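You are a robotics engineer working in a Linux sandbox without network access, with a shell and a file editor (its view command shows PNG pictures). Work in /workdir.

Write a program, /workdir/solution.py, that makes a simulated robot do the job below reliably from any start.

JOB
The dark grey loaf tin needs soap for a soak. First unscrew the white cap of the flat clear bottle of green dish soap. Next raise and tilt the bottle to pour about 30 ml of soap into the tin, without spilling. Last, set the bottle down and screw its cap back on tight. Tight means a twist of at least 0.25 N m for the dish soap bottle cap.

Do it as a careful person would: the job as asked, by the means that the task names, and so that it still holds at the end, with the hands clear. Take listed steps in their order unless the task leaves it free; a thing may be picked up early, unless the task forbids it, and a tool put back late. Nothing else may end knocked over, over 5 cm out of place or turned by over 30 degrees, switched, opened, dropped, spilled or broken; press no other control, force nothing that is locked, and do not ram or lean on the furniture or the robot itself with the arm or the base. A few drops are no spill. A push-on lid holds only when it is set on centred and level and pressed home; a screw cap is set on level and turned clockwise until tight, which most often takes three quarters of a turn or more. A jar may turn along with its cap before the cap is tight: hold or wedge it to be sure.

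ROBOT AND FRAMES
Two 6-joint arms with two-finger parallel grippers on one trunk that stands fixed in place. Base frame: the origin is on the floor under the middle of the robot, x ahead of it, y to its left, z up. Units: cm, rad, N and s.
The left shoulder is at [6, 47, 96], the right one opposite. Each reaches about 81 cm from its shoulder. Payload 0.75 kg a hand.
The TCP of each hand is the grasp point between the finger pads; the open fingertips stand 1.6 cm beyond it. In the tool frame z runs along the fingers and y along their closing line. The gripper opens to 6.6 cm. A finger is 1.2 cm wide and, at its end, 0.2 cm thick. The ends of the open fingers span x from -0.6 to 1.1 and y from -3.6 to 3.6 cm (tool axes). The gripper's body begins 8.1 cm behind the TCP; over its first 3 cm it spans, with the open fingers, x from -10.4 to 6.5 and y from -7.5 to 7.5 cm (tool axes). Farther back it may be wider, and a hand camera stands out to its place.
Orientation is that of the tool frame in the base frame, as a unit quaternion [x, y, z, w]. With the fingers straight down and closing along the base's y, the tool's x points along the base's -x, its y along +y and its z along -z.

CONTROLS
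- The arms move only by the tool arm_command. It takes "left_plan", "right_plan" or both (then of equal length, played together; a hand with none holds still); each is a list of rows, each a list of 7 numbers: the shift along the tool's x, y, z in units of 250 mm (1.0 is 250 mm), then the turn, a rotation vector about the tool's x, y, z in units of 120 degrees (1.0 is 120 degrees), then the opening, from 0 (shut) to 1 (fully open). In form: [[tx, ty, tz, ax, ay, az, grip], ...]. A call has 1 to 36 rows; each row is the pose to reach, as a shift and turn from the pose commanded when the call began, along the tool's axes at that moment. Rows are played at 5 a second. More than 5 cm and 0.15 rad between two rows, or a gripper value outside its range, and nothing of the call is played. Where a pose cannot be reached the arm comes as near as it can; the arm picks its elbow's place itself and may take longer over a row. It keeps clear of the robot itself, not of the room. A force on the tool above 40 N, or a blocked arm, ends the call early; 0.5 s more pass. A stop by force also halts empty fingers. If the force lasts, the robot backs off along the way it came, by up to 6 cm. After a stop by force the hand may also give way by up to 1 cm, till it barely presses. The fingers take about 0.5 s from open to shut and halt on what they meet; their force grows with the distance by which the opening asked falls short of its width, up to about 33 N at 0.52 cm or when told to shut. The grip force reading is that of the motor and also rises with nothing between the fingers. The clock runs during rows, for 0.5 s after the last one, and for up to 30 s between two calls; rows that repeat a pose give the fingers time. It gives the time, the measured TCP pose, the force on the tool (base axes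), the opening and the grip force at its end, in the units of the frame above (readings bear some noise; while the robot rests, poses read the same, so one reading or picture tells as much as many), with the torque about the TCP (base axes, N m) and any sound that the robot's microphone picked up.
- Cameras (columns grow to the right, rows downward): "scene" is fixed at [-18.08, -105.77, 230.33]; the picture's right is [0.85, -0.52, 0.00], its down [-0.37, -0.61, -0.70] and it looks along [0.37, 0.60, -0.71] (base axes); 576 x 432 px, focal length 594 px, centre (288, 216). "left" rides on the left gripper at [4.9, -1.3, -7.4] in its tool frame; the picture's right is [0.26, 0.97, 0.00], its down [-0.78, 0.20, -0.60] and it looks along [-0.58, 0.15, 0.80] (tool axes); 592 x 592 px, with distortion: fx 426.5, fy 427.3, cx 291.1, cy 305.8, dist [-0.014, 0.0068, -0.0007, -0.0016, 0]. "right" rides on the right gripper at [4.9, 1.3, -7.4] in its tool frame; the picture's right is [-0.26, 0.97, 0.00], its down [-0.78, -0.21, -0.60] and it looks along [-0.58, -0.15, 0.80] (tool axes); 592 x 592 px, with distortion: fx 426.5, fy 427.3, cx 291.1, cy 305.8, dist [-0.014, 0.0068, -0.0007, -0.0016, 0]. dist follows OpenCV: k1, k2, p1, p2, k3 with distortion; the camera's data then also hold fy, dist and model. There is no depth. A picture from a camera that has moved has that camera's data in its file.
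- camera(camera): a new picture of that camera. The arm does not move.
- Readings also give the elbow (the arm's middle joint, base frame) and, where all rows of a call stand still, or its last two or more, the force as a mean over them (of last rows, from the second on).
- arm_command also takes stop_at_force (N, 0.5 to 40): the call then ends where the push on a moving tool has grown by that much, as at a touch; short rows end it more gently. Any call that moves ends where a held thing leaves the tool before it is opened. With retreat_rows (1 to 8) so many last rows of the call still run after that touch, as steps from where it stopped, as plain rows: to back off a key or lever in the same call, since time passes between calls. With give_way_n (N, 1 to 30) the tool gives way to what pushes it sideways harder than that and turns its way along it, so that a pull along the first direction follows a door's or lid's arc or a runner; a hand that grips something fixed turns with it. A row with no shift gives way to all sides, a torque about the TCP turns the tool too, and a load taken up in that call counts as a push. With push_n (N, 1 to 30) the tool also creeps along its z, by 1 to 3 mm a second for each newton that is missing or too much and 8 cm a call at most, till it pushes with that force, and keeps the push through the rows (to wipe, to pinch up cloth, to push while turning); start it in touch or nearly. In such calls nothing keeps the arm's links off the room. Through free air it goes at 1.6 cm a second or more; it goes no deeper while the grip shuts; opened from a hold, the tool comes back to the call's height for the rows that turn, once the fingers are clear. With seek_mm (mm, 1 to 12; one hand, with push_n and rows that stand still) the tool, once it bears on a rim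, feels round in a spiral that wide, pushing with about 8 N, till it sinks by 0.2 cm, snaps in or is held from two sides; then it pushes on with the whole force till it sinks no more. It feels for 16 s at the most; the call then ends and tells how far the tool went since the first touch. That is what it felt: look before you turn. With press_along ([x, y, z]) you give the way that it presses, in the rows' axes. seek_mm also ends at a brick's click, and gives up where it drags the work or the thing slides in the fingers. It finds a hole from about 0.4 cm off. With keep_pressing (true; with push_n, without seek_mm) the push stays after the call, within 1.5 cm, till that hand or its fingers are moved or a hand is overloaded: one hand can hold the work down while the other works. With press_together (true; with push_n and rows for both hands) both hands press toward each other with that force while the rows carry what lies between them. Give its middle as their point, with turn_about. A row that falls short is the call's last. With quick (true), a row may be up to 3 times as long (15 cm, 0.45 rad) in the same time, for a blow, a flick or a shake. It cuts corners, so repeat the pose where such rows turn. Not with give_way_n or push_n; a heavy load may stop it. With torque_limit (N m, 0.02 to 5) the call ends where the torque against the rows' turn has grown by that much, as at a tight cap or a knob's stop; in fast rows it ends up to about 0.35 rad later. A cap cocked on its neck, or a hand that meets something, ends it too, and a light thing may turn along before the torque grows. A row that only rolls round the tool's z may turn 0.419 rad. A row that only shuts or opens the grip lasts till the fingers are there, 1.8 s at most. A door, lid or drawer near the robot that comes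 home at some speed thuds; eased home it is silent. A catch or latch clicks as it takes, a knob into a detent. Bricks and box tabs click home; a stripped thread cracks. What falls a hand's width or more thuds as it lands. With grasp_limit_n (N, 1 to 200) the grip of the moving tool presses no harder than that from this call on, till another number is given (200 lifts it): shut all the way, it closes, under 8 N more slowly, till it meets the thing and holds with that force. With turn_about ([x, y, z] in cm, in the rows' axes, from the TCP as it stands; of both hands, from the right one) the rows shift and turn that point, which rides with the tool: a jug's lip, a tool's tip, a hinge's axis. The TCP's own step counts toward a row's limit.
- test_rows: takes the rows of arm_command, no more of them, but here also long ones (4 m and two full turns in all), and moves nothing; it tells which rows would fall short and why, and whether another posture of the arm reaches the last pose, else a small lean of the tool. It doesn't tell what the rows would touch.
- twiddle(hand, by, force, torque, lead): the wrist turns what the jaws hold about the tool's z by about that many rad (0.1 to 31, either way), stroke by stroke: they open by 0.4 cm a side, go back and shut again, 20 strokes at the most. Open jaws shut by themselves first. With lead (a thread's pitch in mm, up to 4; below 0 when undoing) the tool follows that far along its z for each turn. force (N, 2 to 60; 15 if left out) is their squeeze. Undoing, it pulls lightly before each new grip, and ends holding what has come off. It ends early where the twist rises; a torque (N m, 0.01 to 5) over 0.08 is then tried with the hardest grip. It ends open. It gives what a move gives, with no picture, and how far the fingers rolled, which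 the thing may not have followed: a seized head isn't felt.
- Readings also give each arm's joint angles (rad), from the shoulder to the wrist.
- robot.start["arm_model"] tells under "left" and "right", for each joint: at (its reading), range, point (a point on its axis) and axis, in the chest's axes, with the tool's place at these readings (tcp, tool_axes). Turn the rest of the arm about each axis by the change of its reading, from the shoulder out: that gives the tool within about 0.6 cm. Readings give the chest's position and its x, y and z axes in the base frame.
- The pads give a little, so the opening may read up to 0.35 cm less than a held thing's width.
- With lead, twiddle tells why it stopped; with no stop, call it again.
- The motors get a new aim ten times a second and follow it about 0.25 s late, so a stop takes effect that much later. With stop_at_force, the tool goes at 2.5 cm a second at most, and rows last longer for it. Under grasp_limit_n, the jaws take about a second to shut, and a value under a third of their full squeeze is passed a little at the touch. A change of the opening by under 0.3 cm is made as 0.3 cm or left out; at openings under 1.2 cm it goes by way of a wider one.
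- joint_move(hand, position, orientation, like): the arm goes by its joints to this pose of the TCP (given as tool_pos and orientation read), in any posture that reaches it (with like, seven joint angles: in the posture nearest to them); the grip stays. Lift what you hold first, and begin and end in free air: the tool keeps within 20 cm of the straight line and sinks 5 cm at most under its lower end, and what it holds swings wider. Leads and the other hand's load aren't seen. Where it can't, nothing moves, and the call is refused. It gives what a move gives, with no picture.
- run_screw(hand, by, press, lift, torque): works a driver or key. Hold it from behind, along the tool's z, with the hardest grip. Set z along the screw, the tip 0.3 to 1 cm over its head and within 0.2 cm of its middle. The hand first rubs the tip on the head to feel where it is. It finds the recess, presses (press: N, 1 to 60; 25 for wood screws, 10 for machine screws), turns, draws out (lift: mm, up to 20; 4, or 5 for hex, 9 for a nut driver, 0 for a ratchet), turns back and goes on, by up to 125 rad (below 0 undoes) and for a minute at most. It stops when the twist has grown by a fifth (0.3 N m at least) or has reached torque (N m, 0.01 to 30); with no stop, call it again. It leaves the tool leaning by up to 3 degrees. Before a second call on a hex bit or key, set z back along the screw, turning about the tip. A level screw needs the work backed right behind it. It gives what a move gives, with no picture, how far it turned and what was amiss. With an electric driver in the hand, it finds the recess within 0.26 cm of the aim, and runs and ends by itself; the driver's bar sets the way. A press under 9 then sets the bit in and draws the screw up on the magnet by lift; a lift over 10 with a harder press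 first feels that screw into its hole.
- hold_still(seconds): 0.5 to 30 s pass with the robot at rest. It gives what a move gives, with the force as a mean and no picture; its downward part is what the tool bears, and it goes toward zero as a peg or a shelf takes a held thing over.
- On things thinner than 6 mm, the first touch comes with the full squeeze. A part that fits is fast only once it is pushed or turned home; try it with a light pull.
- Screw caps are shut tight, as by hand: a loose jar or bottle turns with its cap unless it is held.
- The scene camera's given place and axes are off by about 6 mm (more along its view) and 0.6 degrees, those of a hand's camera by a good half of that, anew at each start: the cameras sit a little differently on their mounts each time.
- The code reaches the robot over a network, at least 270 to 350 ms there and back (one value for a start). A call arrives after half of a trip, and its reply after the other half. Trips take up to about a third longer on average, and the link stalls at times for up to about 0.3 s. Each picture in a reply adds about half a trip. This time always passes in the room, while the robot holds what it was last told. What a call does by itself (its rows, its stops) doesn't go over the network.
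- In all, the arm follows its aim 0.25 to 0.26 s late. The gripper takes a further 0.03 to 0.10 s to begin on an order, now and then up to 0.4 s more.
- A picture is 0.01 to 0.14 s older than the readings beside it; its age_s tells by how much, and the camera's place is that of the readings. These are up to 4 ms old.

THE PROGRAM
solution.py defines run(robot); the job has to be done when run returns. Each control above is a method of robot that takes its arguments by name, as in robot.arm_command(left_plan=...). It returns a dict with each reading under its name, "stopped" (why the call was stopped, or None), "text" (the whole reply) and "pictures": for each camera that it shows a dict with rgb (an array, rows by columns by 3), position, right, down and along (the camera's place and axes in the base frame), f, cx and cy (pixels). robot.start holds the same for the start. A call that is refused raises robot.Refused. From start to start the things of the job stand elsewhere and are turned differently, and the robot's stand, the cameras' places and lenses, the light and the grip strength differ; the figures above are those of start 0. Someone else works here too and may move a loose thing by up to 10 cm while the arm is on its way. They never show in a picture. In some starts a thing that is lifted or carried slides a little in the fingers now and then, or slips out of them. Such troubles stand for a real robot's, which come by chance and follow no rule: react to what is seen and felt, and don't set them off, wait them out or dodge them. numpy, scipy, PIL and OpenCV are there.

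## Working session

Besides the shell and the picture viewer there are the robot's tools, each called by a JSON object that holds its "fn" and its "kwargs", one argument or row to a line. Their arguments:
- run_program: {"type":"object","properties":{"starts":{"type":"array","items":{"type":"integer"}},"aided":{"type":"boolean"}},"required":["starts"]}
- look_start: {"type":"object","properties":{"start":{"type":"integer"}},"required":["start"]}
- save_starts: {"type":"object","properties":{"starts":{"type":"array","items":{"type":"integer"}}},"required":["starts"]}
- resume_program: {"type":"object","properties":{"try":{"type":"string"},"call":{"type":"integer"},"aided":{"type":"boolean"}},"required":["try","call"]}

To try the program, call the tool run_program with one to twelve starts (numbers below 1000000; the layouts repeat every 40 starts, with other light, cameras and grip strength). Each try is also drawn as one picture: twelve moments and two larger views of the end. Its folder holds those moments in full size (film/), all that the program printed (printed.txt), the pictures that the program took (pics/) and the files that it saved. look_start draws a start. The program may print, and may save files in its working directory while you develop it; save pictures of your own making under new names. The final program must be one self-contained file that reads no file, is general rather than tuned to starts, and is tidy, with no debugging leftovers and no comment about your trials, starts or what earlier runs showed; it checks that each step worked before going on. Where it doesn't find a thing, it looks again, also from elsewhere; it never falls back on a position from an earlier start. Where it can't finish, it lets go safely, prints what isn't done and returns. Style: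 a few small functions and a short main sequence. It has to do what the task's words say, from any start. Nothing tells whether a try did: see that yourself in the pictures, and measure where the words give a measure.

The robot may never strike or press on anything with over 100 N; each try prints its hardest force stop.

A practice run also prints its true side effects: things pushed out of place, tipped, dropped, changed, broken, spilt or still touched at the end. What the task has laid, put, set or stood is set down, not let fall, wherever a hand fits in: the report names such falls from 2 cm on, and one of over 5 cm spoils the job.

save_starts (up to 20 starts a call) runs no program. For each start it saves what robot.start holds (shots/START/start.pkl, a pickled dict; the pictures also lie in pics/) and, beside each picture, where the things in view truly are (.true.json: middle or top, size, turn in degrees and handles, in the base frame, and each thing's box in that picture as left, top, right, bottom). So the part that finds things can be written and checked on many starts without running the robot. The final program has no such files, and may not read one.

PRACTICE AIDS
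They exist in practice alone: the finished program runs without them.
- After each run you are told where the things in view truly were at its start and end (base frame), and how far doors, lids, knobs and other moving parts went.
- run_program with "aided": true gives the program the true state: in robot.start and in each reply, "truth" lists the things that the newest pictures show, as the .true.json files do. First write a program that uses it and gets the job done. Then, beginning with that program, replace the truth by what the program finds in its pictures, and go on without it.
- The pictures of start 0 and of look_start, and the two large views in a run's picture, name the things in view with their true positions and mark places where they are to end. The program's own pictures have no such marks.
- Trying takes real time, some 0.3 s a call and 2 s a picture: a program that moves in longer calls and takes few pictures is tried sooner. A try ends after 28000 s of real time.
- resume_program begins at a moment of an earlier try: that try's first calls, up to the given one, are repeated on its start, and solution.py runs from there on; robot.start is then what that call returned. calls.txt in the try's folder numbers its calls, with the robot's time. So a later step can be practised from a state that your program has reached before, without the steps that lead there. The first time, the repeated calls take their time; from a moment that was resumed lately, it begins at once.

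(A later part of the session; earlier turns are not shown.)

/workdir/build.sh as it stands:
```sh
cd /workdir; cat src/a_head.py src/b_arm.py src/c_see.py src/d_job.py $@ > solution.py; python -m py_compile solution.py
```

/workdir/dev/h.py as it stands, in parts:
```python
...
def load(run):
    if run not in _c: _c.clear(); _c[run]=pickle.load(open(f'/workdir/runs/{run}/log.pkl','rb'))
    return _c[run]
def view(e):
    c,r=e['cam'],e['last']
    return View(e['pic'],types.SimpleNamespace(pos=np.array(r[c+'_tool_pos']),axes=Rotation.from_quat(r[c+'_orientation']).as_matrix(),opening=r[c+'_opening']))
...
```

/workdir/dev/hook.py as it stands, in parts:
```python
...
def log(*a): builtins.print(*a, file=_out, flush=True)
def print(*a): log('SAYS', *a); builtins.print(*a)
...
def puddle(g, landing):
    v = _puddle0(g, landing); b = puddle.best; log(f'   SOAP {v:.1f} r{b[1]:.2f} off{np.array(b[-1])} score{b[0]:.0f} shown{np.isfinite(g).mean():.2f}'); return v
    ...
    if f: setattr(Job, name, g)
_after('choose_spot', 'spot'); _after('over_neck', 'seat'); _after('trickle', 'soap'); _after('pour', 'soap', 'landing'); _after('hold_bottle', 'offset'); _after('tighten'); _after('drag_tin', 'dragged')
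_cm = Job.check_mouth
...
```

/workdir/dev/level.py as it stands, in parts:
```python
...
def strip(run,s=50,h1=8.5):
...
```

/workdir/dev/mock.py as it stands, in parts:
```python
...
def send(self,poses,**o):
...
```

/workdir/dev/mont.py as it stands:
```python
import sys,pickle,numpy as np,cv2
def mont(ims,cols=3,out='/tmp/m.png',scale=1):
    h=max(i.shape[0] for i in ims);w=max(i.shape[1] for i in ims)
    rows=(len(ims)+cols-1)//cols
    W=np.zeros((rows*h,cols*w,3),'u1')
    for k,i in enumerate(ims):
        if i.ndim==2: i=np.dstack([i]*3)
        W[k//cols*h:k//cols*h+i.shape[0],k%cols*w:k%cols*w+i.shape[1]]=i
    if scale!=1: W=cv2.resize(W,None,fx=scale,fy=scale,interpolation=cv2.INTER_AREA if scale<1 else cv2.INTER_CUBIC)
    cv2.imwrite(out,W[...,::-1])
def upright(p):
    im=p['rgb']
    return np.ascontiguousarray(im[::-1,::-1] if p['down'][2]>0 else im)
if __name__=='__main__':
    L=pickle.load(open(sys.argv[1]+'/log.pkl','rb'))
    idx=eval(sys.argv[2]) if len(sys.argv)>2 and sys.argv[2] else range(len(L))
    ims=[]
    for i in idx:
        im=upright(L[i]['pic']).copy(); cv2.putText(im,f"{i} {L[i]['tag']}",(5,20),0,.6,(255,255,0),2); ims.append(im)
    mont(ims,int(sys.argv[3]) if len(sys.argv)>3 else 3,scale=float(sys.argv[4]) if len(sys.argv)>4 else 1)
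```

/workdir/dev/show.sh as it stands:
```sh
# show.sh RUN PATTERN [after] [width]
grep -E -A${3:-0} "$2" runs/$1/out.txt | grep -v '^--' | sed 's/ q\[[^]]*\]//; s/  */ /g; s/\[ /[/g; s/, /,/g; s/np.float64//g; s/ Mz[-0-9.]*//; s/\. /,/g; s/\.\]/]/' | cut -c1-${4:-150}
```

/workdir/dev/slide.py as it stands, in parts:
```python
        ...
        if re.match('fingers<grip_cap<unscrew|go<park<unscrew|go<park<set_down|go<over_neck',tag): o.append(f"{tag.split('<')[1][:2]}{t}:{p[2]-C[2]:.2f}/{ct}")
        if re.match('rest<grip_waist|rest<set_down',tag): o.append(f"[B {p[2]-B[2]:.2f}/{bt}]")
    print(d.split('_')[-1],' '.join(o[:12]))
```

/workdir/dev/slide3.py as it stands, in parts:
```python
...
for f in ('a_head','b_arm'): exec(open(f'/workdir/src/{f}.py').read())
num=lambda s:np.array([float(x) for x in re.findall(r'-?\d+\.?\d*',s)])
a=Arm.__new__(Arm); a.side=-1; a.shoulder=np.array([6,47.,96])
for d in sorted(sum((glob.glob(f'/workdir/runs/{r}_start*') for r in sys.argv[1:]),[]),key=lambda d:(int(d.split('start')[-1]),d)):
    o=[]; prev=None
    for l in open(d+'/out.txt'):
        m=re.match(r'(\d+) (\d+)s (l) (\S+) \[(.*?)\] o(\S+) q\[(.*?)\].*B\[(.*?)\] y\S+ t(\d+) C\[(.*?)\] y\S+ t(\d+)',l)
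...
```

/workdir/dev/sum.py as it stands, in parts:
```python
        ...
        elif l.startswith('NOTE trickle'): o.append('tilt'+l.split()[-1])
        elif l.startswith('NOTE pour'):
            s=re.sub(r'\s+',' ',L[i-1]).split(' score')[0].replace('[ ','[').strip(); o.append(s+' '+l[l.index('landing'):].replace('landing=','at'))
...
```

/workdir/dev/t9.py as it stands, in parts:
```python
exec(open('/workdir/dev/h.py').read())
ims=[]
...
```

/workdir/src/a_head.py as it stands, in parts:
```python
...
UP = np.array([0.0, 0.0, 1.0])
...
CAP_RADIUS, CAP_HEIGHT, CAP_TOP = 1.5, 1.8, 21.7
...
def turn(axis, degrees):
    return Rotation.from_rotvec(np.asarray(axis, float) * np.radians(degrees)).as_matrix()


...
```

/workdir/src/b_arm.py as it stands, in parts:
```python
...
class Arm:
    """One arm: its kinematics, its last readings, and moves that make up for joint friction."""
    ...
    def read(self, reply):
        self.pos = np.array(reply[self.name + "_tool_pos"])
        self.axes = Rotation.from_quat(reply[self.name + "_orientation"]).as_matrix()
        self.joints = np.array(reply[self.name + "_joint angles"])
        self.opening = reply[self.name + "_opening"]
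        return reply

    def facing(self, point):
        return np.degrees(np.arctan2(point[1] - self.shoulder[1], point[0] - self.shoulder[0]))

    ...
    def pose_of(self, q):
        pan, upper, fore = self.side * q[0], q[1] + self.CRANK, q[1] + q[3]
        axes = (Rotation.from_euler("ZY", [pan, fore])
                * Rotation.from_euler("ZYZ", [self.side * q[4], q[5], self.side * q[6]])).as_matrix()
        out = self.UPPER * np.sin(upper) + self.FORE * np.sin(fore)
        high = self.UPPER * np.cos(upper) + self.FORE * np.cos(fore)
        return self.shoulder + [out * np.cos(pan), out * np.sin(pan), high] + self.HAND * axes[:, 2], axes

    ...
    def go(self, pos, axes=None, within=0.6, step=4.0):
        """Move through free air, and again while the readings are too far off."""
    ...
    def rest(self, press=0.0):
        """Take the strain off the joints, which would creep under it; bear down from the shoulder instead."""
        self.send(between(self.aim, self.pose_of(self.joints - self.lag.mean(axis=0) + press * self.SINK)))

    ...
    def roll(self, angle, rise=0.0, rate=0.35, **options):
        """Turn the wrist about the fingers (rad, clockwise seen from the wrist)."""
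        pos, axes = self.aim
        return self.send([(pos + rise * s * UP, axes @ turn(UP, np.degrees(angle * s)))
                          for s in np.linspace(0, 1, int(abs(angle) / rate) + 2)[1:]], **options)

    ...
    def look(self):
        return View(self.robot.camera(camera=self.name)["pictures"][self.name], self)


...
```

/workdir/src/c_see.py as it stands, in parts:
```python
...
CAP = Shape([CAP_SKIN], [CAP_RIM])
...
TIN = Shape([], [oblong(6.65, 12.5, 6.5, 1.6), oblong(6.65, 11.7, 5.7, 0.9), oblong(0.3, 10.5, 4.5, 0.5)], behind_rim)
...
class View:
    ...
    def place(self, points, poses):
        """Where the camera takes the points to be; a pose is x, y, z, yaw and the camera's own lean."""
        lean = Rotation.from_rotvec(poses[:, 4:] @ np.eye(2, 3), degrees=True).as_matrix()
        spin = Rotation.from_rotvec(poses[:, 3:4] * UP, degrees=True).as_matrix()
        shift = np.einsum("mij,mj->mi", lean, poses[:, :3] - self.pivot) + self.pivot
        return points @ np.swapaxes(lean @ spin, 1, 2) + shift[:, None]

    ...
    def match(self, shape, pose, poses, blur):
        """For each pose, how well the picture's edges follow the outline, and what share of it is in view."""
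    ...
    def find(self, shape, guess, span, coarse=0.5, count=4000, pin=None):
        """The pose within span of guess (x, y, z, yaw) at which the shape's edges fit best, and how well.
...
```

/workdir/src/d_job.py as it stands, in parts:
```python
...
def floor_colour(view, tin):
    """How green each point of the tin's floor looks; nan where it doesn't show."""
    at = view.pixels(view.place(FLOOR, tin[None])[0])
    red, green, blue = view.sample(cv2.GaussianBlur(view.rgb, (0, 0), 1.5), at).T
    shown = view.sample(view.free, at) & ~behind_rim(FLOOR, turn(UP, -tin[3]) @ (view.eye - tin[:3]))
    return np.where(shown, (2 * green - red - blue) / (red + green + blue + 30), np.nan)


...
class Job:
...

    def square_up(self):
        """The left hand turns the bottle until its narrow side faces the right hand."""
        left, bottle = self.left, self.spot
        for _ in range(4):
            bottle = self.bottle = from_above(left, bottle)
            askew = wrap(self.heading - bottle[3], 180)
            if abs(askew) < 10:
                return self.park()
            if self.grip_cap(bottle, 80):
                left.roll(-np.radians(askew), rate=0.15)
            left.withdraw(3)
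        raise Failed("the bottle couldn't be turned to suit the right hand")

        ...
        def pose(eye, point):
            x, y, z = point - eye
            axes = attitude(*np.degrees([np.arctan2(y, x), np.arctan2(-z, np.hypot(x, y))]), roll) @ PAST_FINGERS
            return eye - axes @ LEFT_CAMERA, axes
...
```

View /tmp/m.png

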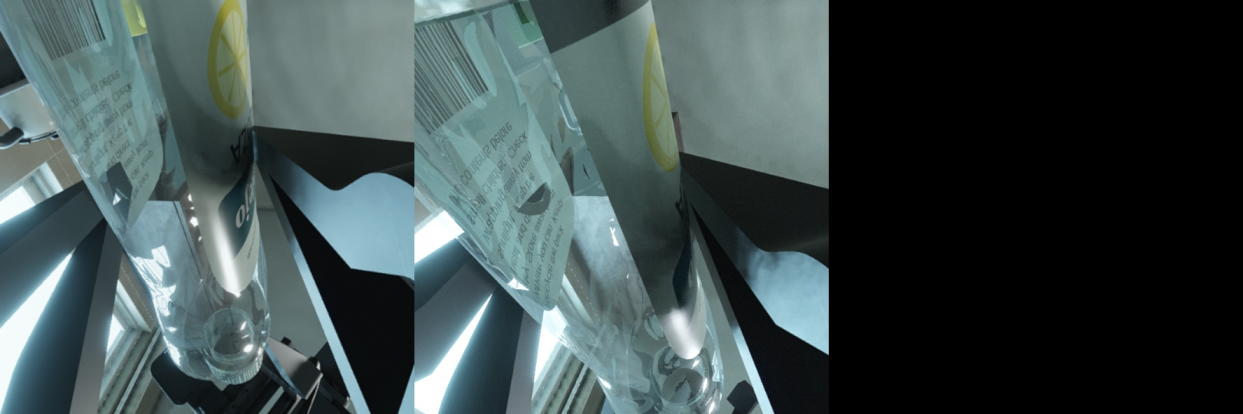

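```bash
cd /workdir && cat > dev/aim.py <<'E'
import sys,re,glob,pickle
exec(open('/workdir/dev/h.py').read())
num=lambda s:np.array([float(x) for x in re.findall(r'-?\d+\.?\d*',s)])
a=Arm.__new__(Arm); a.side=1; a.shoulder=np.array([6,-47.,96])
for d in sorted(sum((glob.glob(f'/workdir/runs/{r}_start*') for r in sys.argv[1:]),[])):
    L=open(d+'/out.txt').read().split('\n'); o={}; lastfit={}; t=None
    for i,l in enumerate(L):
        if 'FIT' in l and 'err' in l:
            tag=L[i-1].split()[-1]; e=num(l[l.index('err'):l.index('yaw')]); p=num(l[l.index('['):l.index('err')])
            if 'hold_bottle' in tag: o['Rfit']=e
            if 'square_up' in tag: o['Lfit0']=o.get('Lfit1'); o['Lfit1']=e
            if 'TIN' in l and 'pour' in tag: o['tin']=np.r_[e,p[4:]]
        if 'NOTE hold' in l: o['off']=num(l[l.index('offset'):])[:2]
        m=re.match(r'(\d+) (\d+)s (r) (\S+) \[(.*?)\] o(\S+) q\[(.*?)\].*B\[(.*?)\] y\S+ t(\d+)',l)
        if m:
            n,tt,h,tag,p,op,q,B,bt=m.groups(); R=a.pose_of(np.insert(num(q),2,0))[1]; e=num(p)-.7*R[:,0]-num(B)
            if tag.startswith('rest<grip_waist'): o['spot']=e
            if 'trickle' in tag and int(bt)>=85 and 'pour' not in o: o['pour']=e; o['dt']=int(bt)-np.degrees(np.arccos(-R[2,0]))
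        if 'NOTE pour' in l: break
    if 'pour' in o:
        f=lambda v:' '.join(f'{x:4.1f}' for x in v)
        print(d[-11:].strip('s/').ljust(11),'Rfit',f(o['Rfit']),'|Lfit',f((o['Lfit0']+o['Lfit1'])/2),'|spot',f(o['spot']),'|pour',f(o['pour']),f"dt{o['dt']:3.0f}",'|tin',f(o['tin']))
E
python dev/aim.py 019 020
```

```text
020_start13 Rfit  1.0 -0.2 -1.3 |Lfit  0.1 -0.4  0.2 |spot  1.2 -0.2 -1.3 |pour  1.1 -0.2 -0.2 dt  0 |tin -0.9 -0.6 -0.6  3.2 -4.6
020_start17 Rfit  1.5 -1.6  0.7 |Lfit  0.1 -0.0  0.3 |spot  1.6 -1.7  0.7 |pour  0.7 -1.5 -0.1 dt  5 |tin -0.2 -0.4  0.2  0.3 -0.4
020_start18 Rfit -0.9  0.1  0.3 |Lfit -0.1 -0.2  0.2 |spot -1.2  0.2  0.2 |pour -1.2  0.8 -0.1 dt -0 |tin -0.2 -0.1  0.2 -0.0 -1.0
020_start2  Rfit -1.3 -1.0  1.1 |Lfit -0.1 -0.1  0.7 |spot -1.1 -0.9  1.1 |pour -2.0  0.5 -0.3 dt  1 |tin -0.8 -0.1  0.3 -0.7 -1.9
020_start25 Rfit -1.3  0.4  0.3 |Lfit  0.0  0.1 -0.1 |spot -1.6  0.7  0.2 |pour -1.4  1.3  0.0 dt -2 |tin  0.4  0.3 -0.6  0.3  0.4
020_start30 Rfit  0.1 -1.6  1.1 |Lfit  0.4  0.5  0.1 |spot  0.4 -1.6  1.2 |pour -1.4  0.3  0.0 dt  1 |tin  0.7 -0.1 -0.1  1.1  1.0
020_start31 Rfit  2.0 -0.8 -0.1 |Lfit -0.5 -0.2  0.4 |spot  2.2 -0.9 -0.1 |pour  1.2 -1.0 -0.2 dt  1 |tin -1.0 -0.0  0.8 -3.5 -0.6
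020_start37 Rfit -1.2 -0.6  1.1 |Lfit  0.3  0.5 -0.2 |spot -1.3 -0.6  1.2 |pour -3.7  5.0 -0.4 dt -8 |tin -0.1 -0.2 -1.2  4.1  0.6
020_start39 Rfit -2.6 -0.3  1.2 |Lfit  0.1  0.3 -0.3 |spot -3.1 -0.0  1.2 |pour -2.9  1.5  1.1 dt -1 |tin  0.6  0.4 -1.2 -0.6  2.1
020_start9  Rfit  0.0 -1.1  0.7 |Lfit -0.4  0.0  0.2 |spot -0.1 -1.0  0.6 |pour -1.1 -0.1 -0.2 dt  2 |tin -0.5 -0.6  0.1 -3.5  0.3
```

```bash
cd /workdir && cat > dev/capslide.py <<'E'
import sys,types
exec(open('/workdir/dev/h.py').read())
for run in sys.argv[1:]:
    L=load(run); o=[]; prev=None
    for i,e in enumerate(L):
        if e['cam']!='left' or not 2.5<e['last']['left_opening']<3.3: continue
        v=view(e); R=Rotation.from_quat(e['last']['left_orientation']).as_matrix(); F=R@np.diag([1,-1,-1.])
        v.eye=F.T@(v.eye-v.pivot); v.axes=v.axes@F; v.pivot=np.zeros(3)
        p,f=v.find(CAP,[0,0,-CAP_TOP-.5,0],[1,1,1.5,0],.1,1500)
        c=v.place(np.array([20.8*UP]),p[None])[0,0]
        if prev is None or np.abs(c-prev).max()>.17: o.append(f"{e['last']['time']:.0f}s {e['tag'][:7]} {np.round(c,1)} f{f:.1f}".replace('  ',' ').replace('[ ','[')); prev=c
    print(run,'; '.join(o[:9]))
E
python dev/capslide.py 020_start31 020_start39 019_start17 020_start17 020_start13 020_start37; sh dev/show.sh 020_start31 "^(1[5-9]|2[0-9]|3[0-6]) .*fetch" 0 170 | grep -v PIC | tail -16
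```

```text
020_start31 302s watch<c [0.4 -0.1 -1.4] f0.7; 319s watch<a [0.3 -0. -1.7] f0.7
020_start39 299s watch<c [0.2 -0.1 -2.1] f0.6
019_start17 318s watch_t [0.3 0.1 -1.4] f0.7; 333s overvie [0.2 0. -1.7] f0.8; 351s watch_t [0.2 0.1 -1.9] f0.7
020_start17 366s watch<c [0.3 0.1 -1.5] f0.6
020_start13 350s watch<c [0. -0.3 -1.3] f0.6
020_start37 337s watch<c [0.1 0.1 -0.9] f0.8; 355s watch<a [0.  0.1 -1. ] f0.8; 479s over_ne [0.  0.1 -1.3] f0.8
21 66s r glide<fetch<open_bottle [45.73 -12.03 112.83] o2.59 F[12,9,-4] B[44.3,-10.5,101.1] y-155 t1 C[44.2,-10.6,111.2] y-155 t1 
22 68s r glide<fetch<open_bottle [40.02 -5.45 112.61] o2.59 F[-9,-10,-2] B[38.3,-4.1,100.9] y-146 t0 C[38.4,-4.2,111.0] y-146 t0 
23 70s r glide<fetch<open_bottle [34.35 1.27 112.69] o2.59 F[-6,-14,-4] B[32.6,2.4,101.0] y-137 t0 C[32.6,2.3,111.1] y-137 t0 
24 72s r go<glide<fetch<open_bottle [31.57 4.49 112.74] o2.59 F[-7,-13,-3] B[29.8,5.5,101.0] y-133 t1 C[29.7,5.4,111.1] y-133 t1 
25 74s r glide<fetch<open_bottle [31.5 12.94 112.68] o2.59 F[-8,-17,-5] B[29.8,13.8,101.0] y-130 t1 C[29.6,13.8,111.1] y-130 t1 
26 76s r go<glide<fetch<open_bottle [31.21 21.54 112.65] o2.59 F[-11,-25,-5] B[29.5,22.2,100.9] y-128 t1 C[29.4,22.2,111.1] y-128 t1 
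27 78s r lower<fetch<open_bottle [31.14 21.54 112.42] o2.59 F[5,15,10] B[29.4,22.4,100.7] y-127 t1 C[29.2,22.3,110.8] y-127 t2 
28 80s r lower<fetch<open_bottle [31.2 21.46 112.43] o2.59 F[2,2,7] B[29.5,22.3,100.7] y-127 t1 C[29.3,22.2,110.8] y-127 t1 
29 87s l go<park<let_go<fetch<open_bottle [29.9 44.89 122.38] o6.59 F[10,-2,11] B[29.4,22.3,100.7] y-127 t1 C[29.3,22.2,110.8] y-127 t1 
30 90s l go<park<let_go<fetch<open_bottle [26.38 47.4 120.73] o6.59 F[10,-2,10] B[29.4,22.3,100.7] y-127 t1 C[29.3,22.2,110.8] y-127 t1 
31 91s r rest<withdraw<let_go<fetch<open_bottle [31.11 21.48 112.48] o2.59 F[0,2,1] B[29.4,22.4,100.8] y-127 t2 C[29.2,22.2,110.9] y-127 t2 
32 92s r fingers<withdraw<let_go<fetch<open_bottle [31.08 21.49 112.56] o6.59 F[0,-2,-0] B[29.7,22.5,100.7] y-127 t0 C[29.7,22.6,110.8] y-127 t0 
33 94s r go<withdraw<let_go<fetch<open_bottle [28.81 15.16 111.98] o6.59 F[8,21,-1] B[29.7,22.5,100.7] y-127 t0 C[29.7,22.5,110.8] y-127 t0 
34 96s r rest<withdraw<let_go<fetch<open_bottle [28.81 15.13 112.17] o6.59 F[3,6,0] B[29.7,22.5,100.7] y-127 t0 C[29.7,22.5,110.8] y-127 t0 
35 97s r fingers<withdraw<let_go<fetch<open_bottle [28.8 15.12 112.18] o6.59 F[3,4,0] B[29.7,22.5,100.7] y-127 t0 C[29.7,22.5,110.8] y-127 t0 
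36 99s r go<withdraw<let_go<fetch<open_bottle [25.87 7.5 112.26] o6.59 F[7,18,-1] B[29.7,22.5,100.7] y-127 t0 C[29.7,22.5,110.8] y-127 t0 
```

```bash
cd /workdir && grep -E "^(29[6-9]|30[01]) " runs/020_start0/out.txt | cut -c1-620; grep -E "^(21[45]|25[89]|260) " runs/020_start16/out.txt | cut -c1-330; python - <<'E'
import re,glob
exec(open('src/a_head.py').read())
num=lambda s:np.array([float(x) for x in re.findall(r'-?\d+\.?\d*',s)])
D=[]
for d in glob.glob('runs/020_start*')+glob.glob('runs/019_start*'):
    for l in open(d+'/out.txt'):
        m=re.match(r'(\d+) (\d+)s (\w) (\S+) \[(.*?)\] o(\S+) q\[(.*?)\] F\[(.*?)\]',l)
        if m: D.append((m[3]=='r',num(m[7])[2],np.linalg.norm(num(m[8]))))
D=np.array(D)
for h in (1,0):
  for a,b in zip([0,.4,.5,.6,.7,.8,.9,1.1],[.4,.5,.6,.7,.8,.9,1.1,3]):
    k=(D[:,0]==h)&(D[:,1]>=a)&(D[:,1]<b); x=(a+b)/2-.196
    if k.any(): print('r' if h else 'l',a,b,'reach',round(20+60.58*np.cos(x/2),1),k.sum(),np.round(np.percentile(D[k,2],[50,90,99,100])))
E
```

```text
296 730s r rest<fetch<open_bottle [ 36.8   23.1  111.05] o2.88 q[ 1.16  0.86  0.74  0.02 -0.08 -0.08] F[ -7. -11.  -4.] Mz-0.04 B[36.7, 24.0, 100.7] y62 t0 C[36.7, 24.0, 110.8] y-86 t0  
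297 732s l go<overview<find_tin<choose_spot<fetch<open_bottle [ 36.99  24.82 134.78] o6.6 q[ 0.66 -0.19  1.02 -0.07  1.39 -2.82] F[ 3. -4.  9.] Mz0.1 B[36.7, 24.0, 100.7] y62 t0 C[36.7, 24.0, 110.8] y-86 t0  
298 PIC40 left overview<find_tin<choose_spot<fetch<open_bottle
299 735s r go<fetch<open_bottle [ 36.72  23.1  113.02] o2.88 q[ 1.16  0.86  0.68 -0.   -0.02 -0.05] F[ -6. -13. -10.] Mz0.01 B[36.5, 24.1, 102.7] y61 t0 C[36.6, 24.0, 112.8] y-86 t0  
300 736s r go<glide<fetch<open_bottle [ 36.05  23.01 112.11] o2.88 q[ 1.17  0.83  0.74  0.06 -0.04 -0.13] F[-18. -29.  -7.] Mz0.02 B[36.0, 23.7, 101.8] y62 t1 C[35.9, 23.9, 111.9] y-85 t1 stopped in row 4 (right hand): the force on the tool passed its limit at 40 N (the readings are from after the stop); the commanded pose is now the measured one stops so far: 1, the hardest at 40 N | stopped in row 4 (right hand): the force on the tool passed its limit at 40 N (the readings are from after the stop); the commanded pose is now the measured one
301 744s l go<park<let_go<open_bottle [ 28.76  45.1  121.78] o6.6 q[ 0.1  -0.38  1.41 -0.02  1.98 -0.45] F[10. -2. 11.] Mz0.05 B[36.1, 23.7, 101.6] y62 t1 C[36.0, 24.0, 111.7] y-85 t1  stops so far: 1, the hardest at 40 N
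214 607s l go<overview<find_tin<choose_spot<fetch<open_bottle [ 35.13  17.   114.84] o6.6 q[ 0.81 -0.09  1.45 -0.03  1.3  -2.99] F[-6.  5. -4.] Mz0.04 B[42.8, 20.8, 100.7] y60 t2 C[42.5, 21.0, 110.8] y60 t2  
215 609s l go<overview<find_tin<choose_spot<fetch<open_bottle [ 33.67  17.9  114.26] o6.6 q[ 0.84 -0.15  1.54 -0.06  1.27 -3.06] F[-7.  8. -8.] Mz-0.01 B[41.5, 21.5, 100.8] y61 t4 C[41.0, 21.8, 110.8] y61 t4 stopped in row 3 (left hand): the force on the tool passed its limit at 47 N (the readings are from after the stop) (hand 
258 745s r go<overview<find_bottle<fetch<open_bottle [ 77.31 -28.32 107.09] o6.6 q[ 0.46  1.13  0.29  1.78 -0.89  1.32] F[-11.  -7.   2.] Mz0.3 B[42.2, 21.2, 100.7] y61 t0 C[42.2, 21.2, 110.8] y61 t0  stops so far: 1, the hardest at 47 N
259 746s r go<overview<find_bottle<fetch<open_bottle [ 74.71 -26.67 101.13] o6.6 q[ 0.52  1.06  0.53  1.81 -1.    1.5 ] F[26. 14. -3.] Mz0.37 B[42.2, 21.2, 100.7] y61 t0 C[42.2, 21.2, 110.8] y61 t0  stops so far: 1, the hardest at 47 N
260 749s r go<overview<find_bottle<fetch<open_bottle [ 75.27 -41.12 100.44] o6.6 q[ 0.35  1.16  0.4   1.71 -1.21  1.89] F[16.  6. -4.] Mz-0.37 B[42.2, 21.2, 100.7] y61 t0 C[42.2, 21.2, 110.8] y61 t0 stopped in row 5 (right hand): the force on the tool passed its limit at 40 N (the readings are from after the stop); the commanded
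r 0 0.4 reach 80.6 29 [ 9. 15. 20. 20.]
r 0.4 0.5 reach 80.1 22 [20. 26. 32. 32.]
r 0.5 0.6 reach 79.6 241 [10. 23. 32. 34.]
r 0.6 0.7 reach 79.0 99 [13. 31. 38. 40.]
r 0.7 0.8 reach 78.3 39 [16. 31. 38. 38.]
r 0.8 0.9 reach 77.4 73 [11. 30. 34. 37.]
r 0.9 1.1 reach 75.8 266 [11. 27. 34. 37.]
r 1.1 3 reach 56.4 1074 [12. 22. 27. 30.]
l 0 0.4 reach 80.6 5 [11. 22. 23. 23.]
l 0.4 0.5 reach 80.1 9 [25. 31. 32. 33.]
l 0.5 0.6 reach 79.6 9 [15. 29. 33. 33.]
l 0.6 0.7 reach 79.0 17 [29. 33. 35. 35.]
l 0.7 0.8 reach 78.3 45 [19. 31. 35. 36.]
l 0.8 0.9 reach 77.4 36 [23. 29. 30. 31.]
l 0.9 1.1 reach 75.8 286 [20. 27. 29. 30.]
l 1.1 3 reach 56.4 1231 [13. 21. 26. 32.]
```

```bash
cd /workdir && python - <<'E'
import re,glob
exec(open('src/a_head.py').read())
num=lambda s:np.array([float(x) for x in re.findall(r'-?\d+\.?\d*',s)])
for d in sorted(glob.glob('runs/020_start*')):
    D=[]
    for l in open(d+'/out.txt'):
        m=re.match(r'(\d+) (\d+)s (\w) (\S+) \[(.*?)\] o(\S+) q\[(.*?)\] F\[(.*?)\]',l)
        if m and m[3]=='r': D.append((num(m[7])[2],np.linalg.norm(num(m[8])[:2])))
    D=np.array(D)
    print(d[9:],[ (int(D[k,1].max()) if k.any() else None) for a,b in zip([.3,.5,.6,.7,.8,.9,1,1.1,1.3],[.5,.6,.7,.8,.9,1,1.1,1.3,1.6]) for k in [(D[:,0]>=a)&(D[:,0]<b)]])
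E
```

```text
start0 [21, 27, 14, 34, 32, 31, 27, 27, 24]
start13 [None, 24, 29, None, None, None, 28, 25, 21]
start16 [31, 29, 38, 30, 26, 33, 10, 27, 21]
start17 [19, 29, 11, 19, 29, None, 11, 28, 25]
start18 [None, None, None, None, None, 30, 27, 25, 23]
start2 [None, None, None, None, 26, 28, 27, 26, 21]
start25 [20, 21, 28, None, None, None, 24, 24, 19]
start30 [23, 28, None, None, None, None, 12, 24, 23]
start31 [None, None, None, None, None, None, 27, 26, 24]
start37 [20, 31, None, None, 35, 36, 11, 27, 26]
start39 [None, None, None, None, None, 27, 18, 24, 21]
start9 [23, 29, None, None, None, None, 25, 26, 21]
```

```bash
cd /workdir && grep -E "aim_mouth|trickle|SOAP|pour" runs/020_start18/out.txt | grep -v "PIC\|FIT\|MOUTH" | sed 's/  */ /g' | awk '/SOAP/{printf "%s ", $2; next} {print ""; printf "%s ", substr($0,1,118)}' | tail -32 | cut -c1-150
```

```text
111 317s l rest<watch<check_mouth<aim_mouth<pour [ 42.67 22.02 127.24] o2.91 q[ 0.57 -0.07 1.13 0.06 1.28 -0.95] F[-1. 
113 320s l go<watch<aim_mouth<pour [ 41.31 23.25 123.55] o2.91 q[ 0.61 0.18 0.76 -0.04 1.84 -0.94] F[-14. 10. -18.] Mz 
114 322s l rest<watch<aim_mouth<pour [ 41.34 23.33 123.78] o2.91 q[ 0.61 0.18 0.74 -0.05 1.85 -0.94] F[-11. 9. -14.] M 
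116 324s r go<aim_mouth<pour [ 55.39 5.97 108.28] o3.9 q[ 0.95 0.75 1.01 -1.93 0.54 0.96] F[-14. -20. -0.] Mz0.27 B[56 
117 325s r rest<aim_mouth<pour [ 55.42 5.93 108.16] o3.9 q[ 0.95 0.75 1.01 -1.91 0.54 0.94] F[-4. -3. -4.] Mz-0.26 B[5 
118 328s l go<watch<check_mouth<aim_mouth<pour [ 42.48 21.11 126.48] o2.91 q[ 0.59 -0.06 1.13 0.06 1.28 -0.94] F[ 12.  
119 329s l rest<watch<check_mouth<aim_mouth<pour [ 42.61 21.23 126.39] o2.91 q[ 0.59 -0.06 1.13 0.05 1.28 -0.93] F[ 1. 
121 333s l go<watch<aim_mouth<pour [ 41.05 22.91 123.62] o2.91 q[ 0.62 0.19 0.74 -0.04 1.85 -0.93] F[-13. 10. -20.] Mz 
122 334s l rest<watch<aim_mouth<pour [ 41.15 23.02 123.81] o2.91 q[ 0.62 0.19 0.73 -0.04 1.85 -0.93] F[ 8. -5. 12.] Mz 0.0 
125 337s r roll<trickle<pour [ 55.4 5.91 108.19] o3.9 q[ 0.95 0.75 1.01 -1.91 0.54 0.87] F[-0. -0. -3.] Mz-0.16 B[56.3 0.0 
127 339s r roll<trickle<pour [ 55.4 5.91 108.2 ] o3.9 q[ 0.95 0.75 1.01 -1.9 0.54 0.8 ] F[-0. 0. -4.] Mz-0.17 B[56.2,  0.0 
129 342s r roll<trickle<pour [ 55.4 5.92 108.25] o3.9 q[ 0.95 0.75 1.01 -1.91 0.54 0.73] F[ 1. 2. -2.] Mz-0.1 B[56.2,  0.0 
131 344s r roll<trickle<pour [ 55.37 5.98 108.36] o3.9 q[ 0.95 0.75 1.01 -1.92 0.54 0.67] F[ 1. 4. -3.] Mz-0.25 B[56.2 0.0 
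133 346s r roll<trickle<pour [ 55.37 5.98 108.39] o3.9 q[ 0.95 0.75 1.01 -1.92 0.54 0.61] F[ 1. 3. -3.] Mz-0.25 B[56.2 0.0 
135 348s r roll<trickle<pour [ 55.37 5.99 108.29] o3.9 q[ 0.95 0.75 1.01 -1.91 0.53 0.57] F[ 0. 1. -3.] Mz-0.3 B[56.2, 0.0 
137 349s r roll<trickle<pour [ 55.36 6.01 108.32] o3.9 q[ 0.95 0.75 1.01 -1.92 0.53 0.55] F[ 9. 11. -2.] Mz-0.08 B[56. 0.0 
139 351s r roll<trickle<pour [ 55.36 6. 108.27] o3.9 q[ 0.95 0.75 1.01 -1.92 0.53 0.53] F[ 8. 13. -2.] Mz-0.26 B[56.2, 0.0 
141 353s r roll<trickle<pour [ 55.35 6. 108.29] o3.9 q[ 0.95 0.75 1.02 -1.92 0.53 0.51] F[ 1. 3. -2.] Mz-0.11 B[56.2,  0.0 
143 354s r roll<trickle<pour [ 55.35 6. 108.28] o3.9 q[ 0.95 0.75 1.02 -1.92 0.53 0.48] F[ 1. 3. -1.] Mz-0.24 B[56.2,  0.0 
145 356s r roll<trickle<pour [ 55.35 6. 108.31] o3.9 q[ 0.95 0.75 1.02 -1.93 0.53 0.45] F[-0. 2. -3.] Mz-0.23 B[56.2,  0.0 
147 358s r roll<trickle<pour [ 55.36 6. 108.38] o3.9 q[ 0.95 0.75 1.02 -1.93 0.53 0.44] F[ 3. 5. -1.] Mz-0.05 B[56.2,  0.0 
149 360s r roll<trickle<pour [ 55.41 5.92 108.25] o3.9 q[ 0.95 0.75 1.02 -1.92 0.53 0.39] F[-3. -4. -3.] Mz0.03 B[56.2 0.0 
151 362s r roll<trickle<pour [ 55.38 5.94 108.34] o3.9 q[ 0.95 0.75 1.02 -1.93 0.53 0.38] F[ 2. 4. -1.] Mz0.08 B[56.2, 0.0 
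153 363s r roll<trickle<pour [ 55.39 5.92 108.23] o3.9 q[ 0.95 0.75 1.02 -1.91 0.53 0.33] F[ 0. 2. -2.] Mz-0.05 B[56.2 0.0 
155 365s r roll<trickle<pour [ 55.38 5.93 108.27] o3.9 q[ 0.95 0.75 1.02 -1.92 0.53 0.31] F[ 1. 1. -2.] Mz-0.01 B[56.2 0.0 
157 367s r roll<trickle<pour [ 55.39 5.96 108.34] o3.9 q[ 0.95 0.75 1.02 -1.93 0.53 0.3 ] F[3. 5. 0.] Mz0.16 B[56.2, 5 0.9 
159 369s r roll<trickle<pour [ 55.36 5.93 108.28] o3.9 q[ 0.95 0.75 1.02 -1.92 0.53 0.26] F[ 2. 3. -2.] Mz-0.24 B[56.2 8.2 
161 371s r trickle<pour [ 55.36 5.93 108.28] o3.9 q[ 0.95 0.75 1.02 -1.92 0.53 0.26] F[ 2. 3. -1.] Mz-0.23 B[56.2, 5.8 25.6 
163 374s r roll<trickle<pour [ 55.38 5.89 108.3 ] o3.9 q[ 0.95 0.75 1.02 -1.92 0.53 0.94] F[ 1. -1. -1.] Mz0.34 B[56.3 
 NOTE trickle soap=25.625342956801234 99.5 
164 377s r pour [ 55.39 5.89 108.35] o3.9 q[ 0.95 0.75 1.02 -1.92 0.54 0.95] F[ 1. 0. -1.] Mz0.23 B[56.2, 5.6, 108.8]  33.1 
 NOTE pour soap=33.104846746467814 landing=[0. 0. 0.]  
```

```bash
cd /workdir && cp -r src src_v3 && cat > dev/e14.py <<'E'
def sync(arm, pos, axes):
    arm.read(arm.robot.joint_move(hand=arm.name, position=list(map(float, pos)), orientation=list(map(float, Rotation.from_matrix(axes).as_quat())), like=list(map(float, arm.joints)))); arm.aim = (np.array(pos), axes)
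def run(robot):
    left, right = Arm(robot, 'left'), Arm(robot, 'right'); right.grip = left.grip = 0
    sync(right, right.pos + 1.0 * UP, right.axes)
    h = right.facing(right.pos)
    right.go(right.pos + [-10, -14, 1], turn(UP, -4) @ right.axes, 1, step=2)
    right.roll(-np.radians(90), rate=0.05)
    for k in range(2): robot.hold_still(seconds=15)
    left.look()
    right.roll(np.radians(90), rate=0.1)
E
sh build.sh dev/e14.py dev/hook.py; grep -m1 "FIT TIN" runs/020_start18/out.txt
```

```text
   FIT TIN 0.80 [51.69 14.14 89.71 15.9   0.79 -2.71] err[-0.41 -0.26 -0.29] yaw1
```

{"fn": "resume_program", "kwargs": {
  "try": "020_start18",
  "call": 164,
  "aided": true
}}

```text
start 18: the program ran to its end; ended at 426 s after 7 calls; force stops 0; side effects: dish soap tipped; spilled 88 ml or g; dish soap is still touched; dish soap/cap is still touched; something was spilt; picture: runs/021_start18/film.png
truly, at the start (base frame, cm): dish soap bottle middle [55.1, -20.2, 100.7], turned 110.0 degrees; loaf tin middle [52.1, 14.4, 93.5], turned 15.0 degrees; dish brush middle [32.0, 70.0, 92.0], turned -90.0 degrees; mug of coffee middle [59.0, 61.5, 94.7], turned -120.0 degrees; porridge bowl middle [60.5, 33.5, 93.4], turned -90.0 degrees; used fork middle [60.0, 46.0, 91.1], turned -6.0 degrees; greasy spoon middle [60.0, 51.0, 90.9], turned 3.0 degrees
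truly, at the end (base frame, cm): dish soap bottle middle [46.0, -8.5, 109.8], turned 19.0 degrees; loaf tin middle [52.1, 14.4, 93.5], turned 15.0 degrees; dish soap bottle cap middle [41.6, 22.9, 122.3], turned -16.0 degrees; used mug middle [71.0, -3.5, 94.7], turned -140.0 degrees; top drawer middle [47.5, 8.4, 77.4], slid to 0.0 (shut 0.0, open 42.0); porridge bowl middle [60.5, 33.5, 93.4], turned -90.0 degrees; china salt pot middle [82.2, -11.2, 93.7], turned -90.0 degrees; furred glass middle [79.0, 7.0, 94.6], turned -90.0 degrees; sink stopper middle [83.5, -3.5, 91.3], turned -90.0 degrees; olive oil bottle cap middle [87.7, -15.8, 105.6], turned -93.0 degrees; olive oil bottle middle [87.7, -15.8, 98.1], turned -93.0 degrees
truly, parts that move: tap spout turns from 0 (shut) to -70 (open) degrees: 0 at the start, 0 to 0 on the way, 0 at the end; tap lever turns from 0 (shut) to 26 (open) degrees: 0 at the start, 0 to 0 on the way, 0 at the end; tap temperature collar turns from 0 (shut) to 88 (open) degrees: -0 at the start, -0 to -0 on the way, -0 at the end; top drawer slides from 0 (shut) to 420 (open) mm: 0 at the start, 0 to 0 on the way, 0 at the end; second drawer slides from 0 (shut) to 420 (open) mm: 0 at the start, 0 to 0 on the way, 0 at the end; spray bottle trigger turns from 0 (shut) to 20 (open) degrees: -0 at the start, -0 to -0 on the way, -0 at the end; kettle switch turns from 0 (shut) to 14 (open) degrees: 0 at the start, 0 to 0 on the way, 0 at the end
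```

{"fn": "resume_program", "kwargs": {
  "try": "020_start18",
  "call": 122,
  "aided": true
}}

```text
start 18: the program ran to its end; ended at 383 s after 7 calls; force stops 0; side effects: dish soap tipped; spilled 111 ml or g; dish soap is still touched; dish soap/cap is still touched; something was spilt; picture: runs/022_start18/film.png
truly, at the start (base frame, cm): dish soap bottle middle [55.1, -20.2, 100.7], turned 110.0 degrees; loaf tin middle [52.1, 14.4, 93.5], turned 15.0 degrees; dish brush middle [32.0, 70.0, 92.0], turned -90.0 degrees; mug of coffee middle [59.0, 61.5, 94.7], turned -120.0 degrees; porridge bowl middle [60.5, 33.5, 93.4], turned -90.0 degrees; used fork middle [60.0, 46.0, 91.1], turned -6.0 degrees; greasy spoon middle [60.0, 51.0, 90.9], turned 3.0 degrees
truly, at the end (base frame, cm): dish soap bottle middle [46.0, -8.5, 109.5], turned 19.0 degrees; loaf tin middle [52.1, 14.4, 93.5], turned 15.0 degrees; dish soap bottle cap middle [41.6, 22.9, 122.2], turned -16.0 degrees; used mug middle [71.0, -3.5, 94.7], turned -140.0 degrees; top drawer middle [47.5, 8.4, 77.4], slid to 0.0 (shut 0.0, open 42.0); porridge bowl middle [60.5, 33.5, 93.4], turned -90.0 degrees; china salt pot middle [82.2, -11.2, 93.7], turned -90.0 degrees; furred glass middle [79.0, 7.0, 94.6], turned -90.0 degrees; sink stopper middle [83.5, -3.5, 91.3], turned -90.0 degrees; olive oil bottle cap middle [87.7, -15.8, 105.6], turned -93.0 degrees; olive oil bottle middle [87.7, -15.8, 98.1], turned -93.0 degrees
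truly, parts that move: tap spout turns from 0 (shut) to -70 (open) degrees: 0 at the start, 0 to 0 on the way, 0 at the end; tap lever turns from 0 (shut) to 26 (open) degrees: 0 at the start, 0 to 0 on the way, 0 at the end; tap temperature collar turns from 0 (shut) to 88 (open) degrees: -0 at the start, -0 to -0 on the way, -0 at the end; top drawer slides from 0 (shut) to 420 (open) mm: 0 at the start, 0 to 0 on the way, 0 at the end; second drawer slides from 0 (shut) to 420 (open) mm: 0 at the start, 0 to 0 on the way, 0 at the end; spray bottle trigger turns from 0 (shut) to 20 (open) degrees: -0 at the start, -0 to -0 on the way, -0 at the end; kettle switch turns from 0 (shut) to 14 (open) degrees: 0 at the start, 0 to 0 on the way, 0 at the end
```

```bash
cd /workdir && cut -c1-200 runs/022_start18/out.txt | sed 's/  */ /g'; python - <<'E'
exec(open('dev/h.py').read())
ims=[load(r)[-1]['pic']['rgb'] for r in ('021_start18','022_start18')]
import glob
f=sorted(glob.glob('runs/022_start18/film/*'))
print(f[-3:])
ims.append(cv2.resize(cv2.imread(f[-1])[...,::-1],(790,592)))
mont([(255*(i/255)**.7).astype('u1') for i in ims],3,scale=.66)
E
```

```text
1 335s r sync [ 55.45 5.92 107.69] o3.9 q[ 0.95 0.75 1.01 -1.86 0.53 0.9 ] F[-15. -20. -0.] Mz-0.32 B[56.3, 5.7, 108.1] y23 t58 
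2 339s r go [ 45.54 -7.97 108.05] o3.9 q[ 0.99 0.21 1.89 -2.17 0.76 1.33] F[12. 15. -4.] Mz0.23 B[46.3, -8.2, 108.6] y19 t58 
3 346s r roll [ 45.35 -8.07 108.26] o3.84 q[ 0.99 0.21 1.9 -2.17 0.77 -0.24] F[ 5. 11. -4.] Mz-0.06 B[46.2, -8.5, 107.8] y19 t148 
4 362s r [ 45.3 -8.19 108.57] o3.84 q[ 0.99 0.2 1.9 -2.17 0.77 -0.24] F[ 4. 6. -4.] Mz-0.04 B[46.1, -8.6, 108.1] y19 t148 
5 378s r [ 45.27 -8.24 108.85] o3.84 q[ 0.99 0.19 1.9 -2.17 0.77 -0.24] F[ 1. 4. -3.] Mz-0.02 B[46.1, -8.7, 108.4] y19 t148 
6 PIC0 left 
7 382s r roll [ 45.23 -8.22 108.97] o3.84 q[ 0.99 0.19 1.9 -2.18 0.77 1.32] F[ 4. 4. -2.] Mz0.18 B[46.0, -8.5, 109.5] y19 t58 C[41.6, 22.9, 122.2] y-16 t21 
['runs/022_start18/film/09_277s.png', 'runs/022_start18/film/10_328s.png', 'runs/022_start18/film/11_383s.png']
```

View /tmp/m.png

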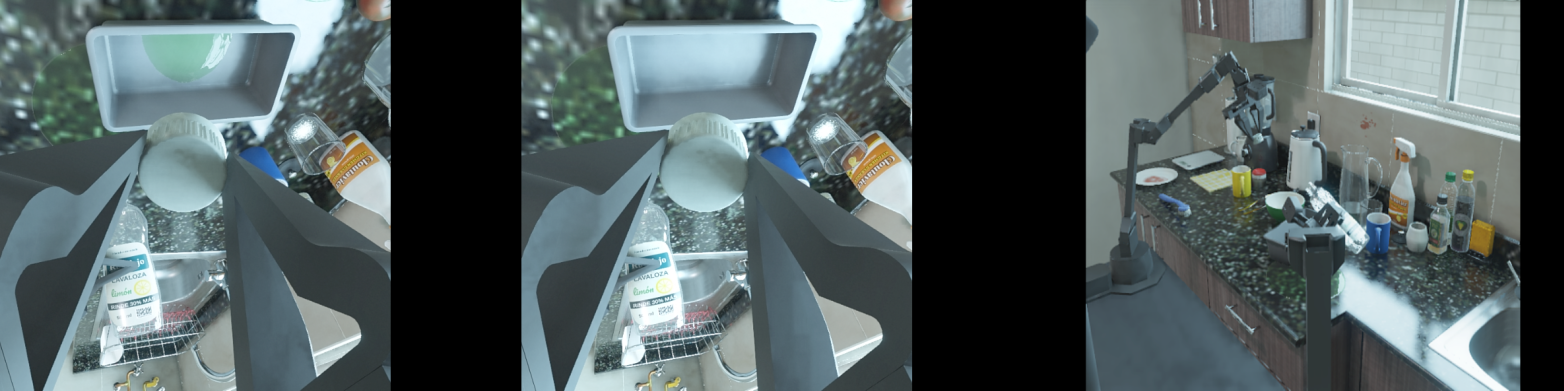

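```bash
cd /workdir && cat > dev/e15.py <<'E'
def sync(arm, pos, axes):
    arm.read(arm.robot.joint_move(hand=arm.name, position=list(map(float, pos)), orientation=list(map(float, Rotation.from_matrix(axes).as_quat())), like=list(map(float, arm.joints)))); arm.aim = (np.array(pos), axes)
def run(robot):
    left, right = Arm(robot, 'left'), Arm(robot, 'right'); right.grip = left.grip = 0
    p, R = right.pos, right.axes
    sync(right, p + 1.0 * UP, R)
    T = robot.T['loaf tin']; tin = np.r_[T['centre'][:2], 90, T['yaw']]
    right.go(p + turn(UP, tin[3]) @ SHIFT, R, .4); right.rest()
    view = left.look(); tin, fit = view.find(TIN, tin, [3, 3, 1.5, 10], .4, 5000); dry = floor_colour(view, tin)
    pos, axes = right.aim; pose = lambda t: (pos, axes @ turn(UP, 60 - t))
    tilt, soap = 84, 0
    right.roll(-np.radians(tilt - 12 - 60), rate=.1)
    while tilt < 125:
        right.send([pose(tilt - d) for d in (5, 0, 0, 0, 0, 6, 12, 12)])
        g = floor_colour(left.look(), tin) - dry
        before, soap = soap, puddle(g, np.zeros(3)); gain = soap - before
        log('PULSE', tilt, round(soap, 1), 'clipped', round(np.nansum(g > .04) * .04, 1))
        if soap + gain / 2 > GOAL: break
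        tilt += 2.5 if soap < 1 else 1 if gain < 2.5 else 0.5 if gain < 5 else 0
    right.roll(np.radians(tilt - 72), rate=.1); robot.hold_still(seconds=3)
    g = floor_colour(left.look(), tin) - dry; log('PULSE end', puddle(g, np.zeros(3)), puddle.best, np.nansum(g > .04) * .04)
    right.go(p + [-10, -14, 1], turn(UP, -4) @ R, 1, step=2)
    right.roll(-np.radians(90), rate=0.05)
    robot.hold_still(seconds=25)
    right.roll(np.radians(90), rate=0.1)
E
echo "SHIFT, GOAL = [0, -2.3, 0], 40" > /tmp/p.py; sh build.sh /tmp/p.py dev/e15.py dev/hook.py
```

```text
(no output)
```

{"fn": "resume_program", "kwargs": {
  "try": "020_start18",
  "call": 122,
  "aided": true
}}

```text
start 18: the program ran to its end; ended at 433 s after 41 calls; force stops 0; side effects: dish soap tipped; spilled 81 ml or g; dish soap is still touched; dish soap/cap is still touched; something was spilt; picture: runs/023_start18/film.png
truly, at the start (base frame, cm): dish soap bottle middle [55.1, -20.2, 100.7], turned 110.0 degrees; loaf tin middle [52.1, 14.4, 93.5], turned 15.0 degrees; dish brush middle [32.0, 70.0, 92.0], turned -90.0 degrees; mug of coffee middle [59.0, 61.5, 94.7], turned -120.0 degrees; porridge bowl middle [60.5, 33.5, 93.4], turned -90.0 degrees; used fork middle [60.0, 46.0, 91.1], turned -6.0 degrees; greasy spoon middle [60.0, 51.0, 90.9], turned 3.0 degrees
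truly, at the end (base frame, cm): dish soap bottle middle [45.8, -8.9, 111.2], turned 18.0 degrees; loaf tin middle [52.1, 14.4, 93.5], turned 15.0 degrees; dish soap bottle cap middle [41.6, 22.9, 122.3], turned -15.0 degrees; used mug middle [71.0, -3.5, 94.7], turned -140.0 degrees; porridge bowl middle [60.5, 33.5, 93.4], turned -90.0 degrees; top drawer middle [47.5, 8.4, 77.4], slid to 0.0 (shut 0.0, open 42.0); china salt pot middle [82.2, -11.2, 93.7], turned -90.0 degrees; furred glass middle [79.0, 7.0, 94.6], turned -90.0 degrees; olive oil bottle cap middle [87.7, -15.8, 105.6], turned -93.0 degrees; sink stopper middle [83.5, -3.5, 91.3], turned -90.0 degrees; olive oil bottle middle [87.7, -15.8, 98.1], turned -93.0 degrees
truly, parts that move: top drawer slides from 0 (shut) to 420 (open) mm: 0 at the start, 0 to 0 on the way, 0 at the end; spray bottle trigger turns from 0 (shut) to 20 (open) degrees: -0 at the start, -0 to -0 on the way, -0 at the end
```

```bash
cd /workdir && grep -E "PULSE|Trace" runs/023_start18/out.txt | tr '\n' ';' | sed 's/PULSE//g; s/np.float64//g'; python - <<'E'
exec(open('dev/h.py').read())
L=load('023_start18')
mont([(255*(L[i]['pic']['rgb'][:220,110:470]/255)**.7).astype('u1') for i in np.linspace(4,len(L)-1,8).astype(int)],4)
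E
```

```text
 84 0.0 clipped 0.0; 86.5 0.0 clipped 0.0; 89.0 0.0 clipped 0.0; 91.5 0.0 clipped 0.0; 94.0 0.0 clipped 0.0; 96.5 0.0 clipped 0.0; 99.0 0.7 clipped 2.0; 101.5 7.8 clipped 20.2; 101.5 14.5 clipped 38.7; 101.5 21.3 clipped 51.9; 101.5 20.7 clipped 56.6; 102.5 26.5 clipped 65.5; 102.5 34.3 clipped 78.7; 102.5 38.5 clipped 83.7; end 44.97755370291436 ((1849.6000000000308), (6.688796603276258), array([-0.5, -0.5])) 84.60000000000001;
```

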